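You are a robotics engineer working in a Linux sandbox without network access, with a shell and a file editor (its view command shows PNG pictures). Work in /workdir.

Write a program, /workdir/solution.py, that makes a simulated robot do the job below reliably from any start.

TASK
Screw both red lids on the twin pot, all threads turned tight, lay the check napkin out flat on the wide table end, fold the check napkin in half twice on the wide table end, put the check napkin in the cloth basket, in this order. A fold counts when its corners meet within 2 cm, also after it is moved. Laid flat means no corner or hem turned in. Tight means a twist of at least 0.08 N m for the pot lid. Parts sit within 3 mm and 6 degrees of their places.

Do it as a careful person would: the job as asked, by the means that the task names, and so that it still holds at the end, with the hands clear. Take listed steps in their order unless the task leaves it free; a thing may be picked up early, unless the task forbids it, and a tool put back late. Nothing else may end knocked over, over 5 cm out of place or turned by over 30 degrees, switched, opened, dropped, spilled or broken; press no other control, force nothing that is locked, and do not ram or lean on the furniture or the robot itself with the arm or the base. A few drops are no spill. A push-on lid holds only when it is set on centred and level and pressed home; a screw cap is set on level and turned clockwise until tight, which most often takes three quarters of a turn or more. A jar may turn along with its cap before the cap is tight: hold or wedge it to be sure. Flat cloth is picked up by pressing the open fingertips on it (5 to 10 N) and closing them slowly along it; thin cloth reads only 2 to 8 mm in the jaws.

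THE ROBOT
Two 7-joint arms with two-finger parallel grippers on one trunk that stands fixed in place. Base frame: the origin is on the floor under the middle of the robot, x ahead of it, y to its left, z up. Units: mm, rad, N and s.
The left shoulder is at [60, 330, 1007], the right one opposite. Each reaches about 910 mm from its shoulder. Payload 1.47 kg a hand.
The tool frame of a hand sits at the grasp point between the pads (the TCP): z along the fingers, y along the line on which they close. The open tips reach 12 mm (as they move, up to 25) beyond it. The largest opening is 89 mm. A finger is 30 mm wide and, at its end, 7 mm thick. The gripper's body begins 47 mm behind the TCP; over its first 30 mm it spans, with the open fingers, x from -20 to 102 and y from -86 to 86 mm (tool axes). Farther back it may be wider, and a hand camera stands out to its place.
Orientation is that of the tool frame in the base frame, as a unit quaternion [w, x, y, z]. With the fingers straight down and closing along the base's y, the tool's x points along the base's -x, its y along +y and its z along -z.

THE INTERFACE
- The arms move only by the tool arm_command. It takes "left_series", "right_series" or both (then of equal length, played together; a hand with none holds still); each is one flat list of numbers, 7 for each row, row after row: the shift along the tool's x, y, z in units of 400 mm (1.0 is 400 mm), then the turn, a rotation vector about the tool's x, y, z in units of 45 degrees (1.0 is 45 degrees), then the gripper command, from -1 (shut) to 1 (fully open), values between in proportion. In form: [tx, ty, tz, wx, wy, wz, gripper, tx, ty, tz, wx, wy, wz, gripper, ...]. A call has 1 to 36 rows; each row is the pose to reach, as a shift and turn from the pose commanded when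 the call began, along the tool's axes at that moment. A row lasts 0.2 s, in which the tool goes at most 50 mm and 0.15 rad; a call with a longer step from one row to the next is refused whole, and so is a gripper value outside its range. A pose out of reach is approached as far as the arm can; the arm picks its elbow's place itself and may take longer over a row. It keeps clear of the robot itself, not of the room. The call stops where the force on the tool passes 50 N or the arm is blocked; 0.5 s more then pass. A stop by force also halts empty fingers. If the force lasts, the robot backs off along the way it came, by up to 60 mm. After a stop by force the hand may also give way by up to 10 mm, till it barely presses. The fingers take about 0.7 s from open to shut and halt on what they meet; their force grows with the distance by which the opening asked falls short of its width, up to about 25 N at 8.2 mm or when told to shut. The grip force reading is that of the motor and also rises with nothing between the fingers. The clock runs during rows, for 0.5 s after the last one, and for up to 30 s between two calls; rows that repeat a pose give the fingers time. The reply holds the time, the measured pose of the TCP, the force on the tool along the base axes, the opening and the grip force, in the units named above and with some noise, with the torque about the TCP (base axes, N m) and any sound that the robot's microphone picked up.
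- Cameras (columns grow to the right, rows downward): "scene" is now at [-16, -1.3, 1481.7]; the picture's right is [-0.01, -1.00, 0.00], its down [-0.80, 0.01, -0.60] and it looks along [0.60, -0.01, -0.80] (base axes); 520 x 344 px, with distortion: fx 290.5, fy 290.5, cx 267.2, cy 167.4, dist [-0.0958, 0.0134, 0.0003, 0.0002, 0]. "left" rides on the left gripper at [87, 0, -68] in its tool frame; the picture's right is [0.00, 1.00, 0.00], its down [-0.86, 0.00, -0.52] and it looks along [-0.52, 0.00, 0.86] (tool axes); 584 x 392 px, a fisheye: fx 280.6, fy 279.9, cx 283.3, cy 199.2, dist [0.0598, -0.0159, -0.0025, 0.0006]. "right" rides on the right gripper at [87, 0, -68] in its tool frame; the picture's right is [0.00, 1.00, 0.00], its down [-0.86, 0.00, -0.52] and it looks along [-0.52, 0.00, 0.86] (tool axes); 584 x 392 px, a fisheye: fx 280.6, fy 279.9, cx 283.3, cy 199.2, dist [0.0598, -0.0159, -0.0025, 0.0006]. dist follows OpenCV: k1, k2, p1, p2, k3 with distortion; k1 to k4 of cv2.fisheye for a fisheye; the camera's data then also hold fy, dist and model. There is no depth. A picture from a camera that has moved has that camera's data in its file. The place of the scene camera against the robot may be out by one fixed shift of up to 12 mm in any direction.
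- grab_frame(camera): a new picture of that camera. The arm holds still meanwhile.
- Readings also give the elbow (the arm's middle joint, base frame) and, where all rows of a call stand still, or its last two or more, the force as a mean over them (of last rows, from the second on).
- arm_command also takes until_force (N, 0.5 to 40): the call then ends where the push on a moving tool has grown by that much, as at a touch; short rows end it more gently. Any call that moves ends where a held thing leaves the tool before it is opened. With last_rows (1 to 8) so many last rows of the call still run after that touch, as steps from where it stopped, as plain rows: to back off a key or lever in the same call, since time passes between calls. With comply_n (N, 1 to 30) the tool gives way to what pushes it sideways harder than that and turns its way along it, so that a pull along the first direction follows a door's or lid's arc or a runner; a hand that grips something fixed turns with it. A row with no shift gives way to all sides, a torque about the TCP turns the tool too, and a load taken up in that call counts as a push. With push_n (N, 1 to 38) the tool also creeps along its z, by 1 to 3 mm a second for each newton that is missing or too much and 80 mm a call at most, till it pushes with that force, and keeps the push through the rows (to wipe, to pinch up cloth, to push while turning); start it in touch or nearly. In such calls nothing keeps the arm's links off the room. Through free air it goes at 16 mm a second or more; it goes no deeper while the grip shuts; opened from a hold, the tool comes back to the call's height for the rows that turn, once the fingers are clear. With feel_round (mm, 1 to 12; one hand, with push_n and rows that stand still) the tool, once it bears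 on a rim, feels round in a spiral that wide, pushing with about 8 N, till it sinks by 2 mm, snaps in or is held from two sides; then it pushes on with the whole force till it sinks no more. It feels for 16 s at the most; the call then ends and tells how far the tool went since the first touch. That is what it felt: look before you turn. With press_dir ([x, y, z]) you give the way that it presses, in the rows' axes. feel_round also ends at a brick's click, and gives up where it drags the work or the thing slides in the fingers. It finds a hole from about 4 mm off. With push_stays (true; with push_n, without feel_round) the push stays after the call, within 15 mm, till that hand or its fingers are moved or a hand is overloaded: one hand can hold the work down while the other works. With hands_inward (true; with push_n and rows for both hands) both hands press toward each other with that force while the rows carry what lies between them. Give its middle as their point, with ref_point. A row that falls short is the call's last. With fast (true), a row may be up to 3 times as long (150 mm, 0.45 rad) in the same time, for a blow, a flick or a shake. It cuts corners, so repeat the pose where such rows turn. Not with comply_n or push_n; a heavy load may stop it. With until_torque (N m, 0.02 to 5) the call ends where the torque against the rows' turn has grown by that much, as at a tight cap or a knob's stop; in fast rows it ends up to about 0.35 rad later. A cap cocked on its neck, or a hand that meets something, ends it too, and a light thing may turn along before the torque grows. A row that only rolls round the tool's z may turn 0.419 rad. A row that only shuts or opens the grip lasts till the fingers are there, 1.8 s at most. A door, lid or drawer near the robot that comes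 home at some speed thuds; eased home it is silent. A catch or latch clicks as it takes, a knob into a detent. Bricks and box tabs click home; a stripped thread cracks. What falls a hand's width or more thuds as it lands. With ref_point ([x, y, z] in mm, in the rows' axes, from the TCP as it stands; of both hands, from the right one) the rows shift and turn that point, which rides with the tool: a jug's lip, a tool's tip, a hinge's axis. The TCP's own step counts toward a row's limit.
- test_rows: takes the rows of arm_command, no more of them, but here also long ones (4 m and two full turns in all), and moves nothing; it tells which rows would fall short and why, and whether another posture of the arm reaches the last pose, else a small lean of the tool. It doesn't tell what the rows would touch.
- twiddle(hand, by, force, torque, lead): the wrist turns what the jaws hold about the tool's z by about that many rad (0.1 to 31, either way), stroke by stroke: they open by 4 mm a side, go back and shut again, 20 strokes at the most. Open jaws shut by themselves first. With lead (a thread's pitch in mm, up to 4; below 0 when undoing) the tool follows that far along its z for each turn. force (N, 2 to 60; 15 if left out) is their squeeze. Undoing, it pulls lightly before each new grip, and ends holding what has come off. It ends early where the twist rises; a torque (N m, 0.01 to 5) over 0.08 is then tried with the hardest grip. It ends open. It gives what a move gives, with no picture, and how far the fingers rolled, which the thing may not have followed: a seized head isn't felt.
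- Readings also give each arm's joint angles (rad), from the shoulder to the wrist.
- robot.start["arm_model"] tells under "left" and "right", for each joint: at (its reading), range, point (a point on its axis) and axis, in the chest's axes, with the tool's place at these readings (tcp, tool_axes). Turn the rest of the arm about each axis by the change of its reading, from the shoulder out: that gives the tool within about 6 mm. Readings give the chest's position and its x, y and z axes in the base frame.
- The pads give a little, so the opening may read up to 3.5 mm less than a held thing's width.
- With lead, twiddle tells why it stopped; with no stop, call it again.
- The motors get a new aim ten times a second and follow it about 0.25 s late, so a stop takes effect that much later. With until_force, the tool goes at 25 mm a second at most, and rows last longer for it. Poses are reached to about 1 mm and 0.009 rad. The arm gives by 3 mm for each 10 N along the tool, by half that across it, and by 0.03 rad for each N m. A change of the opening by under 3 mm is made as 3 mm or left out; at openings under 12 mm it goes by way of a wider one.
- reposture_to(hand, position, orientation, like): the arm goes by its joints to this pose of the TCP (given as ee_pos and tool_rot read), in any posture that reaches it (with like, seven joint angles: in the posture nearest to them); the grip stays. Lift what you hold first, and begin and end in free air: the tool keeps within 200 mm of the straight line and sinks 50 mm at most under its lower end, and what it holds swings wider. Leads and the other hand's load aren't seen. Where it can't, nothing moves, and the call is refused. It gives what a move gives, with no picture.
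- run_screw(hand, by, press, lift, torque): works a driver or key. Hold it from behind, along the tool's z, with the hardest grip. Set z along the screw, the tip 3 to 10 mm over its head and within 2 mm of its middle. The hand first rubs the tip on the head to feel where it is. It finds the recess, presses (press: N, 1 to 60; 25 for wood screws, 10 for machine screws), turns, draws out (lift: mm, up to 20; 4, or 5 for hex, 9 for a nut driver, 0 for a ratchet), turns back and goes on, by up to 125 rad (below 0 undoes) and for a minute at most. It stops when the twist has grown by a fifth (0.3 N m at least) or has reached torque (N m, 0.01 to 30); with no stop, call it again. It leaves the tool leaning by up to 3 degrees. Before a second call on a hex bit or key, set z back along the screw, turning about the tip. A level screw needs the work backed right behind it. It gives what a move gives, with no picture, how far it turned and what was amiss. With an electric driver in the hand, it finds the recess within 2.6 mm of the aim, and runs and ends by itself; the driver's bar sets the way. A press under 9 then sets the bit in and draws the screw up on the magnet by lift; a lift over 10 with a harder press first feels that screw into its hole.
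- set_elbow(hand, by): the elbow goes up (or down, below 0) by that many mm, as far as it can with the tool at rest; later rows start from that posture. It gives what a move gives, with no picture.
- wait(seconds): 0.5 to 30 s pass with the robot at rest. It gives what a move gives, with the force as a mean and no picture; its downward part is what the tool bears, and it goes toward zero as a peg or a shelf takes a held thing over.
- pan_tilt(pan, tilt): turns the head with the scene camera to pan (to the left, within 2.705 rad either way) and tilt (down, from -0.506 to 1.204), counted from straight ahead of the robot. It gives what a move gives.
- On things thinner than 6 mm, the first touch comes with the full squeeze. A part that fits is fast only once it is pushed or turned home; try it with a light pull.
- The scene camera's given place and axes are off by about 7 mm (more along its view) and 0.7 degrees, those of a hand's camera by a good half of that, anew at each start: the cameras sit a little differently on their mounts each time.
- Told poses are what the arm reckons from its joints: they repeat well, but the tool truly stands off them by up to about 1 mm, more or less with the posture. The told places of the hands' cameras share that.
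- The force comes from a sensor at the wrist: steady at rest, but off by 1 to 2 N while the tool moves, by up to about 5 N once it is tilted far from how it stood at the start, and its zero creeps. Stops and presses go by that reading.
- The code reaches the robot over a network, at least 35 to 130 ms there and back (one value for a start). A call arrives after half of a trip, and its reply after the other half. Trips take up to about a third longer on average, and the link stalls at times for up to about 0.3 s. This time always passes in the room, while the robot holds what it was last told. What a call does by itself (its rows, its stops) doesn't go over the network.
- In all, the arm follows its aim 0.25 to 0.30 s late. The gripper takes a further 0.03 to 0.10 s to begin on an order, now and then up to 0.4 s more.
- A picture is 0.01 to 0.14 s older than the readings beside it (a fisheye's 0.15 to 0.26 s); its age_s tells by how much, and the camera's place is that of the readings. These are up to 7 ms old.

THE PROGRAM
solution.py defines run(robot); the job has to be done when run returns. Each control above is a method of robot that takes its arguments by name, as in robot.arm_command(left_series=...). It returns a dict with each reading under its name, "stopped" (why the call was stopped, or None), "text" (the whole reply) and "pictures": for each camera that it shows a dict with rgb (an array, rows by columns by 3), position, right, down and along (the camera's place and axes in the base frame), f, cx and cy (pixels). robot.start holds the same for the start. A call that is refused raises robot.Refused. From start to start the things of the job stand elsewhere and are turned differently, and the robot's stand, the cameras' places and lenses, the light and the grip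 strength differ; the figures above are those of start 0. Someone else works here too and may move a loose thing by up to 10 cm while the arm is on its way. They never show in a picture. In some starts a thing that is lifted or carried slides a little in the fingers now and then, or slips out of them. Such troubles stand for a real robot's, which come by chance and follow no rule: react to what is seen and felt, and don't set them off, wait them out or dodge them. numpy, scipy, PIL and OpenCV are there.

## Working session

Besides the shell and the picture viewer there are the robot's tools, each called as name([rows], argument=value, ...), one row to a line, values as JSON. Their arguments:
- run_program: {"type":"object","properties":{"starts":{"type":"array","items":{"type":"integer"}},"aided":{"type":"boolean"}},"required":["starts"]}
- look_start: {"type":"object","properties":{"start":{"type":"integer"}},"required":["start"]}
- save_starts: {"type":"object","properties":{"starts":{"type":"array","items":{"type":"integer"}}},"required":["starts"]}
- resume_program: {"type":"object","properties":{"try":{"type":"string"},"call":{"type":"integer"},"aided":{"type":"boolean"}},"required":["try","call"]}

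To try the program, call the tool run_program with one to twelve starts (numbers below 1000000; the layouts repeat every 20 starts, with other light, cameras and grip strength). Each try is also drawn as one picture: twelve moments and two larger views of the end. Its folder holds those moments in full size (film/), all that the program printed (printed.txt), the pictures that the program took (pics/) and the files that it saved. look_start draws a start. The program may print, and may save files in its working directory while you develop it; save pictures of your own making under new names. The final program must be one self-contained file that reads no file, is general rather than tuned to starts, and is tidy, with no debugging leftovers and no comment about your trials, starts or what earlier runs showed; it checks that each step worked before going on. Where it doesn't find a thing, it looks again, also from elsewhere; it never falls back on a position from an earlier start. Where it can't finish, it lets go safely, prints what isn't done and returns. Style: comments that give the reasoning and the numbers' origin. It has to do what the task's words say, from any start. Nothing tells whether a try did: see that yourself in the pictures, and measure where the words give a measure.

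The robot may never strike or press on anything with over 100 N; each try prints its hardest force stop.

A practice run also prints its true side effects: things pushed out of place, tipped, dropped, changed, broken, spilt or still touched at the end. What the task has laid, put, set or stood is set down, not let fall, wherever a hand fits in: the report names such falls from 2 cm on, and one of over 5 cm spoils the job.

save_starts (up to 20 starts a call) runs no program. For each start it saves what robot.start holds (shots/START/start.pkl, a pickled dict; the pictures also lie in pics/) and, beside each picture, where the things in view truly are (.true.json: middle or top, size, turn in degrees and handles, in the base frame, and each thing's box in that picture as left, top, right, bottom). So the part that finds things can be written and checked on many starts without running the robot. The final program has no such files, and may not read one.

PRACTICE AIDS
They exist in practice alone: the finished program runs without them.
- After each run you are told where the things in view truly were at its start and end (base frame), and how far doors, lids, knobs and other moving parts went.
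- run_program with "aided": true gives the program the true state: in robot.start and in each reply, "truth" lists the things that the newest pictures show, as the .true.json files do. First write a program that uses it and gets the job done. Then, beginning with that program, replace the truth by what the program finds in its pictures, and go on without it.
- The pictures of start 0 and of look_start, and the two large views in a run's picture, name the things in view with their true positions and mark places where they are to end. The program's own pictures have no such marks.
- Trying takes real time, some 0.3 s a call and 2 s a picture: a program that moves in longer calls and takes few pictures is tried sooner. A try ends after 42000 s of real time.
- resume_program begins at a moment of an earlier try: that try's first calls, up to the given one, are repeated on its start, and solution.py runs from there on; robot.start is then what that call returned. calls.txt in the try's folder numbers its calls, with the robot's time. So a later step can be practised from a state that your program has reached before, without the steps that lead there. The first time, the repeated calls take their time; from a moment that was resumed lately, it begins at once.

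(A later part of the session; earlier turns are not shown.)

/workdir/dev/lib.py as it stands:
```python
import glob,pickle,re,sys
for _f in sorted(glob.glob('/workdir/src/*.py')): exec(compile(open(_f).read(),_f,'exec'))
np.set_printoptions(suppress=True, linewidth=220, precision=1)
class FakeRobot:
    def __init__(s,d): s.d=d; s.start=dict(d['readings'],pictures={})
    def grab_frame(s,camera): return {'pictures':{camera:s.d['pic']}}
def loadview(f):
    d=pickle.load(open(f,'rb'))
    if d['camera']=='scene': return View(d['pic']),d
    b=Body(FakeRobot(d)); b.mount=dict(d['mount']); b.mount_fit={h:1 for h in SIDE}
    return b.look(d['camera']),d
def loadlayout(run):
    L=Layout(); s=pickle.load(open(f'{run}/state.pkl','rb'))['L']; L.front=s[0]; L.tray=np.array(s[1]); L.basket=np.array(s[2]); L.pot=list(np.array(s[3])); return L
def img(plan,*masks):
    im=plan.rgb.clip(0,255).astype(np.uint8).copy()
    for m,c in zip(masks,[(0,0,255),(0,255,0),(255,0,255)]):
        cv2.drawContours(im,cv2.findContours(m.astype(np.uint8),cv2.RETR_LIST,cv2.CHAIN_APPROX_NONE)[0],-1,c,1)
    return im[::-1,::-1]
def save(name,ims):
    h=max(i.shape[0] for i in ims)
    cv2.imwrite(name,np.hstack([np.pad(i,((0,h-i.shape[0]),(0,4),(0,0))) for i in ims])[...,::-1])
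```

```bash
cd /workdir && for r in runs/108_* runs/109_*; do echo "== $r"; f=$(ls $r/log.txt $r/*/log.txt 2>/dev/null | head -1); grep -E "^(FLAT|IRON|PRINT|>> fold_lengthwise)" $f | cut -c1-200; done | head -230
```

```text
== runs/108_start184
FLAT blunt [14, 11, 12, 28] over [12, 9, 9, 24] lack [24, 0, 18, 41] shear 12.2 c0:in3z1 c1:in-0z6 c2:in0z1 c3:in5z1 off[-3. -1.] tskew 21 1.0
IRON {'l': 'down', 'r': 'flat'} [3, 1] 12.2
FLAT blunt [12, 12, 11, 18] over [12, 11, 9, 15] lack [40, 0, 5, 9] shear 3.8 c0:in2z1 c1:in-0z7 c2:in1z3 c3:in-0z1 off[-0. -0.] tskew 5 1.0
IRON {'l': 'flat', 'r': 'flat'} [3, 1] 3.8
FLAT blunt [11, 12, 9, 18] over [11, 12, 9, 14] lack [38, 0, 2, 11] shear 0.6 c0:in2z1 c1:in-0z6 c2:in1z3 c3:in-0z1 off[ 0. -1.] tskew 1 1.0
IRON {'l': 'down', 'r': 'flat'} [3, 1] 0.6
FLAT blunt [11, 11, 11, 16] over [11, 11, 9, 12] lack [28, 0, 0, 3] shear -1.6 c0:in1z1 c1:in-0z6 c2:in1z3 c3:in-0z1 off[ 1. -1.] tskew -3 1.0
>> fold_lengthwise
PRINT napkin: the far hand holds the upper layer only
FLAT blunt [14, 12, 12, 15] over [12, 12, 9, 16] lack [1, 2, 30, 126] shear 13.2 c0:in0z1 c1:in1z6 c2:in-1z2 c3:in1z1 off[-4.  1.] tskew 17 0.97
IRON {'l': 'flat', 'r': 'flat'} [3, 1] 13.2
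FLAT blunt [14, 11, 11, 16] over [14, 11, 9, 12] lack [8, 1, 8, 21] shear -1.8 c0:in1z1 c1:in1z6 c2:in0z2 c3:in1z1 off[-1. -0.] tskew -3 1.0
>> fold_lengthwise
PRINT napkin: the far hand holds the upper layer only
FLAT blunt [11, 12, 12, 16] over [11, 11, 12, 15] lack [0, 2, 36, 351] shear 15.3 c0:in-2z1 c1:in-1z5 c2:in-2z1 c3:in7z2 off[-6.  3.] tskew 23 0.96
PRINT napkin: a corner is turned in
PRINT TIME UP
PRINT real 3564
== runs/108_start185
FLAT blunt [9, 11, 14, 25] over [9, 11, 9, 22] lack [0, 1, 69, 284] shear 14.2 c0:in-1z6 c1:in1z7 c2:in-3z1 c3:in11z1 off[-6.  4.] tskew 29 0.96
IRON {'l': 'down', 'r': 'flat'} [3, 1] 14.2
FLAT blunt [9, 12, 12, 16] over [11, 9, 11, 15] lack [0, 0, 81, 48] shear 11.1 c0:in-3z6 c1:in1z7 c2:in-1z1 c3:in1z1 off[-4.  3.] tskew 13 0.97
IRON {'l': 'flat', 'r': 'flat'} [3, 1] 11.1
FLAT blunt [11, 9, 14, 18] over [11, 11, 11, 16] lack [0, 0, 9, 24] shear -1.6 c0:in-2z3 c1:in1z7 c2:in-2z1 c3:in1z1 off[-1.  2.] tskew -1 0.99
IRON {'l': 'down', 'r': 'flat'} [3, 1] 0
FLAT blunt [9, 11, 14, 16] over [9, 9, 9, 15] lack [0, 0, 7, 3] shear -2.2 c0:in-1z1 c1:in1z7 c2:in-2z1 c3:in0z1 off[-1.  2.] tskew -2 1.0
>> fold_lengthwise
PRINT done
PRINT real 1593
== runs/108_start186
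FLAT blunt [9, 14, 14, 12] over [11, 12, 11, 12] lack [0, 0, 77, 1] shear 14.9 c0:in1z3 c1:in1z5 c2:in1z1 c3:in-1z9 off[-4.  1.] tskew 19 0.98
IRON {'l': 'flat', 'r': 'flat'} [3, 1] 14.9
FLAT blunt [9, 12, 11, 12] over [9, 12, 11, 11] lack [0, 0, 24, 10] shear -3.4 c0:in-0z3 c1:in0z5 c2:in-2z1 c3:in3z10 off[-1.  2.] tskew -1 1.0
IRON {'l': 'flat', 'r': 'flat'} [0, 2] 3.4
FLAT blunt [14, 12, 14, 14] over [9, 9, 14, 11] lack [0, 0, 17, 8] shear 1.7 c0:in-0z1 c1:in0z5 c2:in-1z1 c3:in1z10 off[-0.  2.] tskew 6 0.99
>> fold_lengthwise
PRINT napkin: the far hand holds the upper layer only
FLAT blunt [14, 14, 15, 15] over [14, 11, 11, 12] lack [6, 200, 9, 14] shear -7.9 c0:in-0z1 c1:in8z13 c2:in-0z1 c3:in2z1 off[1. 1.] tskew -4 0.99
IRON {'l': 'flat', 'r': 'flat'} [0, 2] 7.9
FLAT blunt [16, 12, 11, 18] over [15, 11, 11, 15] lack [17, 129, 3, 2] shear 3.1 c0:in0z1 c1:in6z13 c2:in1z1 c3:in0z1 off[2. 1.] tskew 9 0.98
IRON {'l': 'down', 'r': 'flat'} [3, 1] 3.1
FLAT blunt [11, 15, 12, 12] over [11, 11, 9, 12] lack [6, 56, 0, 2] shear -1.0 c0:in0z1 c1:in5z12 c2:in-0z1 c3:in1z1 off[2. 1.] tskew 1 0.99
>> fold_lengthwise
PRINT done
PRINT real 3460
== runs/108_start187
FLAT blunt [12, 10, 9, 25] over [11, 12, 9, 24] lack [1, 267, 4, 61] shear -6.1 c0:in-4z1 c1:in7z16 c2:in-2z1 c3:in6z1 off[-1. -2.] tskew 9 0.98
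PRINT napkin: a corner is turned in
FLAT blunt [11, 9, 9, 24] over [12, 8, 9, 22] lack [6, 236, 14, 53] shear -1.8 c0:in-2z1 c1:in8z15 c2:in-2z1 c3:in6z1 off[ 1. -1.] tskew 11 1.0
IRON {'l': 'down', 'r': 'flat'} [3, 1] 0
FLAT blunt [11, 12, 11, 15] over [9, 11, 9, 15] lack [3, 272, 2, 14] shear -3.5 c0:in-3z1 c1:in13z19 c2:in-1z1 c3:in1z1 off[ 3. -1.] tskew 9 0.99
PRINT napkin: a corner is turned in
FLAT blunt [12, 11, 14, 14] over [11, 12, 9, 16] lack [14, 147, 24, 18] shear 9.3 c0:in1z3 c1:in8z17 c2:in-0z1 c3:in0z1 off[ 1. -0.] tskew 18 0.99
IRON {'l': 'flat', 'r': 'flat'} [3, 1] 9.3
FLAT blunt [14, 9, 14, 15] over [11, 9, 8, 15] lack [83, 96, 5, 19] shear -0.4 c0:in0z3 c1:in4z12 c2:in-0z1 c3:in2z1 off[ 4. -1.] tskew 2 1.0
>> fold_lengthwise
PRINT done
PRINT real 3016
== runs/108_start188
FLAT blunt [9, 12, 11, 26] over [11, 14, 9, 25] lack [16, 0, 29, 143] shear 10.7 c0:in2z1 c1:in-0z6 c2:in-6z3 c3:in12z1 off[-3.  1.] tskew 27 0.97
IRON {'l': 'down', 'r': 'flat'} [3, 1] 10.7
FLAT blunt [11, 11, 9, 16] over [9, 11, 9, 14] lack [4, 0, 35, 82] shear 9.9 c0:in2z1 c1:in1z6 c2:in-6z3 c3:in2z1 off[-3.  1.] tskew 15 0.97
IRON {'l': 'flat', 'r': 'flat'} [3, 1] 9.9
FLAT blunt [9, 12, 11, 15] over [8, 12, 9, 14] lack [0, 0, 25, 32] shear -0.7 c0:in-0z1 c1:in1z7 c2:in-5z2 c3:in2z1 off[-2.  1.] tskew 2 1.0
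>> fold_lengthwise
PRINT done
PRINT real 1657
== runs/108_start189
FLAT blunt [15, 12, 11, 25] over [11, 13, 9, 25] lack [0, 0, 98, 140] shear 12.8 c0:in3z1 c1:in2z6 c2:in-1z1 c3:in9z1 off[-5.  1.] tskew 23 0.97
IRON {'l': 'down', 'r': 'flat'} [3, 1] 12.8
FLAT blunt [15, 14, 11, 15] over [15, 11, 9, 14] lack [0, 2, 109, 34] shear 9.0 c0:in1z1 c1:in1z7 c2:in-0z1 c3:in0z1 off[-3.  1.] tskew 6 0.99
IRON {'l': 'flat', 'r': 'flat'} [3, 1] 9.0
FLAT blunt [12, 14, 9, 16] over [11, 14, 9, 14] lack [1, 0, 26, 13] shear -3.6 c0:in1z1 c1:in2z7 c2:in-2z1 c3:in-0z1 off[-2.  1.] tskew -5 0.99
IRON {'l': 'flat', 'r': 'flat'} [0, 2] 3.6
FLAT blunt [16, 12, 11, 15] over [12, 12, 9, 15] lack [0, 0, 18, 8] shear -2.6 c0:in0z1 c1:in1z7 c2:in-3z1 c3:in-0z1 off[-2.  1.] tskew -3 0.99
IRON {'l': 'flat', 'r': 'flat'} [0, 2] 2.6
FLAT blunt [14, 12, 12, 16] over [11, 11, 9, 14] lack [0, 0, 17, 6] shear -1.5 c0:in0z1 c1:in1z7 c2:in-2z1 c3:in-0z1 off[-1.  1.] tskew -2 0.99
>> fold_lengthwise
PRINT done
PRINT real 1650
== runs/108_start190
PRINT napkin: the napkin is not in the fingers
FLAT blunt [12, 18, 11, 9] over [9, 15, 14, 11] lack [40, 1, 209, 51] shear 15.5 c2:in-4z1 c3:in1z1 c0:in1z1 c1:in2z11 off[-4.  1.] tskew 20 0.98
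IRON {'l': 'flat', 'r': 'down'} [3, 1] 15.5
FLAT blunt [12, 15, 14, 11] over [11, 15, 11, 12] lack [53, 13, 11, 18] shear -5.0 c2:in-3z1 c3:in1z1 c0:in-3z1 c1:in3z10 off[-2.  2.] tskew -2 0.99
IRON {'l': 'flat', 'r': 'flat'} [0, 2] 5.0
FLAT blunt [11, 14, 15, 11] over [9, 15, 12, 12] lack [0, 4, 15, 2] shear 1.2 c2:in-2z1 c3:in0z1 c0:in-2z1 c1:in1z10 off[-1.  1.] tskew 5 0.99
>> fold_lengthwise
PRINT done
PRINT real 2343
== runs/108_start191
FLAT blunt [19, 11, 12, 11] over [24, 11, 12, 11] lack [50, 0, 126, 106] shear 11.7 c3:in16z10 c2:in-5z1 c1:in0z1 c0:in-1z1 off[-4.  3.] tskew -2 0.98
IRON {'l': 'up', 'r': 'flat'} [0, 2] 0
IRON {'l': 'flat', 'r': 'flat'} [3, 1] 11.7
FLAT blunt [12, 11, 14, 11] over [11, 9, 14, 11] lack [0, 0, 21, 28] shear -1.1 c3:in1z7 c2:in-5z2 c1:in-0z1 c0:in-1z1 off[-2.  2.] tskew -7 0.98
>> fold_lengthwise
PRINT done
PRINT real 2465
== runs/108_start192
FLAT blunt [12, 11, 11, 19] over [11, 12, 9, 16] lack [19, 0, 84, 13] shear 10.7 c0:in0z1 c1:in-1z7 c2:in0z1 c3:in-2z1 off[-3. -2.] tskew 12 1.0
IRON {'l': 'down', 'r': 'flat'} [3, 1] 10.7
FLAT blunt [12, 11, 12, 16] over [9, 11, 9, 14] lack [27, 0, 14, 10] shear -0.5 c0:in0z1 c1:in-1z7 c2:in-0z1 c3:in-1z1 off[-1. -2.] tskew -3 1.0
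>> fold_lengthwise
PRINT done
PRINT real 1863
== runs/108_start193
FLAT blunt [15, 12, 12, 11] over [12, 12, 11, 14] lack [70, 0, 12, 154] shear 8.5 c0:in4z1 c1:in2z6 c2:in1z2 c3:in13z20 off[-1. -1.] tskew 21 0.99
IRON {'l': 'flat', 'r': 'flat'} [3, 1] 8.5
FLAT blunt [14, 11, 14, 14] over [11, 11, 11, 12] lack [97, 0, 11, 133] shear -0.1 c0:in4z1 c1:in3z7 c2:in3z3 c3:in13z20 off[-0. -1.] tskew 10 0.99
>> fold_lengthwise
PRINT done
PRINT real 1871
== runs/108_start194
FLAT blunt [11, 12, 11, 24] over [8, 12, 11, 24] lack [25, 0, 17, 31] shear 13.1 c0:in1z1 c1:in1z5 c2:in-2z1 c3:in2z1 off[-4. -1.] tskew 20 0.98
IRON {'l': 'down', 'r': 'flat'} [3, 1] 13.1
FLAT blunt [9, 11, 12, 15] over [9, 12, 9, 15] lack [31, 0, 48, 12] shear 8.2 c0:in0z1 c1:in-1z6 c2:in-2z1 c3:in-1z1 off[-3.  1.] tskew 10 0.99
IRON {'l': 'flat', 'r': 'flat'} [3, 1] 8.2
FLAT blunt [11, 10, 14, 18] over [8, 11, 8, 15] lack [17, 3, 15, 11] shear -1.2 c0:in1z1 c1:in-0z6 c2:in-2z1 c3:in-0z1 off[-2.  1.] tskew -1 0.99
IRON {'l': 'down', 'r': 'flat'} [3, 1] 0
FLAT blunt [9, 12, 9, 15] over [7, 13, 9, 14] lack [16, 0, 12, 6] shear -2.3 c0:in1z1 c1:in-2z6 c2:in-4z1 c3:in-1z1 off[-1.  2.] tskew -3 1.0
>> fold_lengthwise
PRINT done
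PRINT real 1770
== runs/108_start195
FLAT blunt [14, 11, 12, 15] over [9, 11, 14, 18] lack [0, 0, 78, 128] shear -12.3 c0:in0z1 c1:in5z11 c2:in6z1 c3:in5z1 off[-5.  3.] tskew -24 0.97
IRON {'l': 'flat', 'r': 'flat'} [0, 2] 12.3
FLAT blunt [11, 10, 14, 15] over [9, 12, 11, 16] lack [2, 0, 3, 20] shear 0.9 c0:in-3z1 c1:in3z11 c2:in-2z1 c3:in1z1 off[-2. -1.] tskew 11 0.98
>> fold_lengthwise
PRINT done
PRINT real 2468
== runs/109_start196
FLAT blunt [11, 9, 11, 19] over [9, 11, 11, 16] lack [10, 0, 47, 11] shear 16.5 c0:in-2z4 c1:in2z7 c2:in-2z1 c3:in-3z1 off[-3. -4.] tskew 22 0.97
IRON {'l': 'flat', 'r': 'flat'} [3, 1] 16.5
FLAT blunt [11, 11, 9, 21] over [9, 12, 9, 18] lack [10, 0, 0, 12] shear -5.2 c0:in-1z1 c1:in2z8 c2:in-4z1 c3:in0z1 off[-1. -2.] tskew -1 0.99
IRON {'l': 'down', 'r': 'flat'} [3, 1] 0
IRON {'l': 'flat', 'r': 'flat'} [0, 2] 5.2
FLAT blunt [9, 9, 9, 15] over [9, 12, 8, 15] lack [17, 0, 0, 1] shear -0.5 c0:in-1z1 c1:in1z8 c2:in-2z1 c3:in-1z1 off[ 0. -2.] tskew 6 0.99
>> fold_lengthwise
PRINT napkin: the far hand holds the upper layer only
FLAT blunt [11, 14, 14, 12] over [9, 11, 14, 11] lack [10, 66, 235, 2] shear 15.9 c0:in2z9 c1:in3z1 c2:in6z1 c3:in-0z8 off[-1. -0.] tskew 16 0.96
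IRON {'l': 'flat', 'r': 'up'} [0, 2] 0
IRON {'l': 'flat', 'r': 'flat'} [3, 1] 15.9
FLAT blunt [9, 14, 14, 11] over [9, 11, 11, 11] lack [4, 19, 22, 11] shear -2.3 c0:in-1z7 c1:in2z1 c2:in1z1 c3:in1z8 off[-0. -0.] tskew -3 1.0
IRON {'l': 'flat', 'r': 'flat'} [0, 2] 2.3
FLAT blunt [9, 14, 11, 11] over [9, 12, 11, 11] lack [5, 16, 13, 6] shear -0.3 c0:in-1z6 c1:in2z1 c2:in1z1 c3:in1z8 off[-0. -1.] tskew 3 1.0
>> fold_lengthwise
PRINT done
PRINT real 2943
== runs/109_start197
FLAT blunt [9, 11, 12, 15] over [12, 9, 11, 12] lack [97, 0, 2, 2] shear 9.1 c0:in2z1 c1:in-2z6 c2:in1z1 c3:in-0z2 off[-1. -1.] tskew 11 1.0
IRON {'l': 'up', 'r': 'flat'} [0, 2] 0
IRON {'l': 'flat', 'r': 'flat'} [3, 1] 9.1
FLAT blunt [12, 11, 9, 15] over [11, 11, 9, 14] lack [50, 0, 1, 7] shear -0.4 c0:in0z1 c1:in0z7 c2:in-0z1 c3:in1z2 off[-0. -0.] tskew 0 1.0
>> fold_lengthwise
PRINT done
PRINT real 1815
== runs/109_start198
PRINT lids: the lid is not in the fingers
FLAT blunt [9, 12, 11, 25] over [8, 11, 11, 24] lack [0, 3, 11, 177] shear 7.8 c0:in-1z1 c1:in1z5 c2:in-7z1 c3:in9z1 off[-5.  3.] tskew 21 0.97
IRON {'l': 'down', 'r': 'flat'} [3, 1] 7.8
FLAT blunt [11, 10, 11, 14] over [11, 11, 9, 14] lack [0, 11, 3, 101] shear 8.0 c0:in-0z1 c1:in-0z5 c2:in-8z1 c3:in2z1 off[-4.  4.] tskew 10 0.97
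IRON {'l': 'flat', 'r': 'flat'} [3, 1] 8.0
FLAT blunt [9, 12, 9, 16] over [11, 12, 8, 15] lack [0, 4, 3, 63] shear -0.4 c0:in-3z1 c1:in2z6 c2:in-8z1 c3:in2z1 off[-4.  3.] tskew 2 0.98
>> fold_lengthwise
PRINT done
PRINT real 1740
== runs/109_start199
PRINT lids: the lid is not in the fingers
FLAT blunt [9, 12, 9, 26] over [11, 11, 9, 24] lack [0, 2, 37, 173] shear 12.8 c0:in-1z1 c1:in1z4 c2:in-5z1 c3:in8z1 off[-4.  1.] tskew 30 0.97
IRON {'l': 'down', 'r': 'flat'} [3, 1] 12.8
FLAT blunt [11, 12, 11, 18] over [12, 11, 11, 16] lack [0, 4, 40, 74] shear 8.1 c0:in-2z1 c1:in1z4 c2:in-6z1 c3:in1z1 off[-4.  3.] tskew 16 0.98
IRON {'l': 'flat', 'r': 'flat'} [3, 1] 8.1
FLAT blunt [11, 11, 9, 16] over [9, 11, 9, 15] lack [0, 4, 7, 39] shear -0.6 c0:in-4z1 c1:in3z5 c2:in-6z1 c3:in2z1 off[-2.  2.] tskew 6 0.99
>> fold_lengthwise
PRINT napkin: the far hand holds the upper layer only
PRINT napkin: found no long hem
FLAT blunt [12, 11, 11, 11] over [11, 12, 12, 12] lack [29, 0, 125, 38] shear 3.7 c1:in9z1 c0:in5z1 c3:in9z1 c2:in5z1 off[-9. -0.] tskew -0 0.94
IRON {'l': 'flat', 'r': 'up'} [0, 2] 0
IRON {'l': 'flat', 'r': 'flat'} [3, 1] 3.7
FLAT blunt [12, 11, 11, 11] over [11, 11, 11, 14] lack [22, 0, 4, 17] shear 1.7 c1:in7z1 c0:in4z1 c3:in5z1 c2:in2z1 off[-7. -0.] tskew -1 0.93
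>> fold_lengthwise
PRINT napkin: the far hand holds the upper layer only
PRINT TIME UP
PRINT real 7185
== runs/109_start200
FLAT blunt [16, 12, 11, 19] over [12, 9, 9, 14] lack [38, 0, 104, 12] shear 13.9 c0:in2z1 c1:in-2z8 c2:in-1z1 c3:in-1z1 off[-1. -0.] tskew 13 0.99
IRON {'l': 'flat', 'r': 'up'} [0, 2] 0
IRON {'l': 'flat', 'r': 'flat'} [3, 1] 13.9
FLAT blunt [12, 11, 12, 19] over [12, 12, 9, 16] lack [23, 0, 6, 13] shear -3.8 c0:in2z1 c1:in0z8 c2:in-4z1 c3:in-0z1 off[-1. -1.] tskew -5 0.99
IRON {'l': 'flat', 'r': 'flat'} [0, 2] 3.8
FLAT blunt [12, 11, 9, 19] over [11, 12, 9, 16] lack [29, 0, 0, 16] shear 0.0 c0:in1z1 c1:in-0z8 c2:in-3z1 c3:in0z1 off[-0. -1.] tskew 2 0.99
>> fold_lengthwise
PRINT done
PRINT real 1747
== runs/109_start201
PRINT lids: a round outline is hidden
FLAT blunt [11, 12, 11, 28] over [9, 12, 9, 26] lack [26, 0, 41, 40] shear 6.3 c0:in0z1 c1:in1z4 c2:in-1z1 c3:in9z1 off[-2.  1.] tskew 20 0.98
IRON {'l': 'down', 'r': 'flat'} [3, 1] 6.3
FLAT blunt [11, 12, 11, 18] over [9, 11, 9, 15] lack [97, 0, 26, 10] shear 3.7 c0:in1z1 c1:in0z4 c2:in-1z1 c3:in1z1 off[1. 1.] tskew 4 1.0
IRON {'l': 'flat', 'r': 'flat'} [3, 1] 3.7
FLAT blunt [9, 11, 12, 14] over [9, 12, 9, 14] lack [119, 2, 18, 4] shear 1.2 c0:in0z1 c1:in0z4 c2:in-1z1 c3:in1z1 off[1. 1.] tskew 2 1.0
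>> fold_lengthwise
PRINT napkin: the far hand holds the upper layer only
FLAT blunt [10, 12, 11, 16] over [11, 14, 11, 16] lack [2, 0, 126, 18] shear 15.2 c0:in-1z1 c1:in-1z1 c2:in-1z1 c3:in0z1 off[-3.  3.] tskew 17 0.96
IRON {'l': 'flat', 'r': 'up'} [0, 2] 0
IRON {'l': 'flat', 'r': 'flat'} [3, 1] 15.2
FLAT blunt [9, 14, 12, 16] over [9, 12, 9, 15] lack [0, 2, 26, 20] shear -2.1 c0:in-1z1 c1:in1z1 c2:in-4z1 c3:in1z1 off[-0.  2.] tskew 0 0.99
IRON {'l': 'flat', 'r': 'flat'} [0, 2] 2.1
FLAT blunt [11, 12, 9, 16] over [9, 11, 8, 14] lack [0, 1, 16, 13] shear -1.1 c0:in-0z1 c1:in0z1 c2:in-4z1 c3:in1z1 off[-0.  2.] tskew 3 0.99
>> fold_lengthwise
PRINT napkin: the far hand holds the upper layer only
FLAT blunt [9, 11, 11, 12] over [9, 12, 9, 11] lack [0, 0, 49, 11] shear 14.5 c0:in-0z8 c1:in-3z1 c2:in-0z1 c3:in1z7 off[-2.  1.] tskew 14 0.97
IRON {'l': 'flat', 'r': 'flat'} [3, 1] 14.5
FLAT blunt [9, 11, 14, 11] over [9, 12, 9, 12] lack [1, 0, 7, 3] shear -4.4 c0:in-0z7 c1:in-0z1 c2:in-4z1 c3:in0z7 off[-1.  0.] tskew -6 0.99
IRON {'l': 'flat', 'r': 'flat'} [0, 2] 4.4
FLAT blunt [9, 12, 12, 12] over [9, 12, 9, 12] lack [1, 0, 0, 3] shear -3.5 c0:in-1z6 c1:in-1z1 c2:in-4z1 c3:in0z7 off[-1.  1.] tskew -0 0.99
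IRON {'l': 'flat', 'r': 'flat'} [0, 2] 3.5
FLAT blunt [9, 11, 12, 11] over [10, 13, 11, 11] lack [0, 0, 0, 0] shear -2.0 c0:in-1z6 c1:in-1z1 c2:in-4z1 c3:in0z7 off[-0.  2.] tskew 1 0.99
>> fold_lengthwise
PRINT napkin: the far hand holds the upper layer only
FLAT blunt [11, 12, 11, 11] over [11, 14, 8, 11] lack [0, 0, 96, 2] shear 13.7 c0:in1z10 c1:in-0z1 c2:in-1z1 c3:in0z7 off[-2.  2.] tskew 13 0.97
IRON {'l': 'flat', 'r': 'up'} [0, 2] 0
IRON {'l': 'flat', 'r': 'flat'} [3, 1] 13.7
FLAT blunt [11, 14, 11, 12] over [11, 12, 9, 11] lack [0, 0, 15, 11] shear -1.1 c0:in1z7 c1:in0z1 c2:in-3z1 c3:in1z7 off[-0.  0.] tskew -1 0.99
>> fold_lengthwise
PRINT done
PRINT real 5071
== runs/109_start202
PRINT napkin: no place to pinch the napkin
```

```bash
cd /workdir; cat dev/i3.py; cat dev/q23.py; ls runs | awk -F_ '{print $1}' | uniq | tail -16 | tr '\n' ' '
```

```text
exec(open('/workdir/dev/lib.py').read())
rows=[]
def lack(n,k,R=45):
    C=n.corners(); P=n.plan
    m=P.shrunk(P.inside(C),1.5)&~n.mask&(np.linalg.norm(P.xy-C[k],axis=-1)<R)&P.seen
    return P.area(m)
for pre in sys.argv[1:]:
  for f in sorted(glob.glob(f'/workdir/runs/{pre}*/log.txt')):
    run=f[:-8]; L=open(f).read().split('\n'); pics=[]
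    for l in L:
        if ' pic ' in l: pics.append((int(l.split()[0][1:]),l.split()[2]))
        if l.startswith('FLAT') and ' c3:' in l:
            vs=[loadview(f'{run}/v{n:03d}_{cam}.pkl') for n,cam in pics[-2:]]
            t=[t for t in vs[1][1]['readings']['truth'] if t['name']=='check napkin'][0]; own=np.array(t['own_corners'])
            N=[Napkin(without_floor(Plan(v,own.mean(0),(220,330),TABLE_Z+2))) for v,_ in vs]
            C=[n.corners() for n in N]
            for k,(c,i,z) in enumerate(re.findall(r'c(\d):in(-?\d+)z(-?\d+)',l)):
                r=[]
                for j in ((0,1) if k<2 else (1,0)):
                    out=unit(np.sign(C[j][k]-N[j].middle))
                    r+=[N[j].bluntness(C[j][k]),C[j][k]@out-(N[j].outline@out).max(),lack(N[j],k)]
                rows.append([int(run.split('start')[1]),pics[-1][0],k,int(c),int(i),int(z),*r])
np.save('/tmp/i3.npy',rows)

def run(robot):
    b=Body(robot); b.stage='lids'; b.asked['right']=0
    log('START twist',b.twist('right'),b.readings['right_ft_torque'],b.readings['right_ft_force'],b.pose('right'),tline(b))
    print(robot.start['text'][-600:])
    print([t for t in robot.start.get('truth') or [] if 'pot' in t['name']])
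    for _ in range(4):
        turn(b,3,1.5); print('twist',b.twist('right'),round(b.pose('right').yaw,1)); b.picture('right'); print(tline(b))
096 097 098 099 100 101 102 103 104 105 106 107 108 109 110 111 
```

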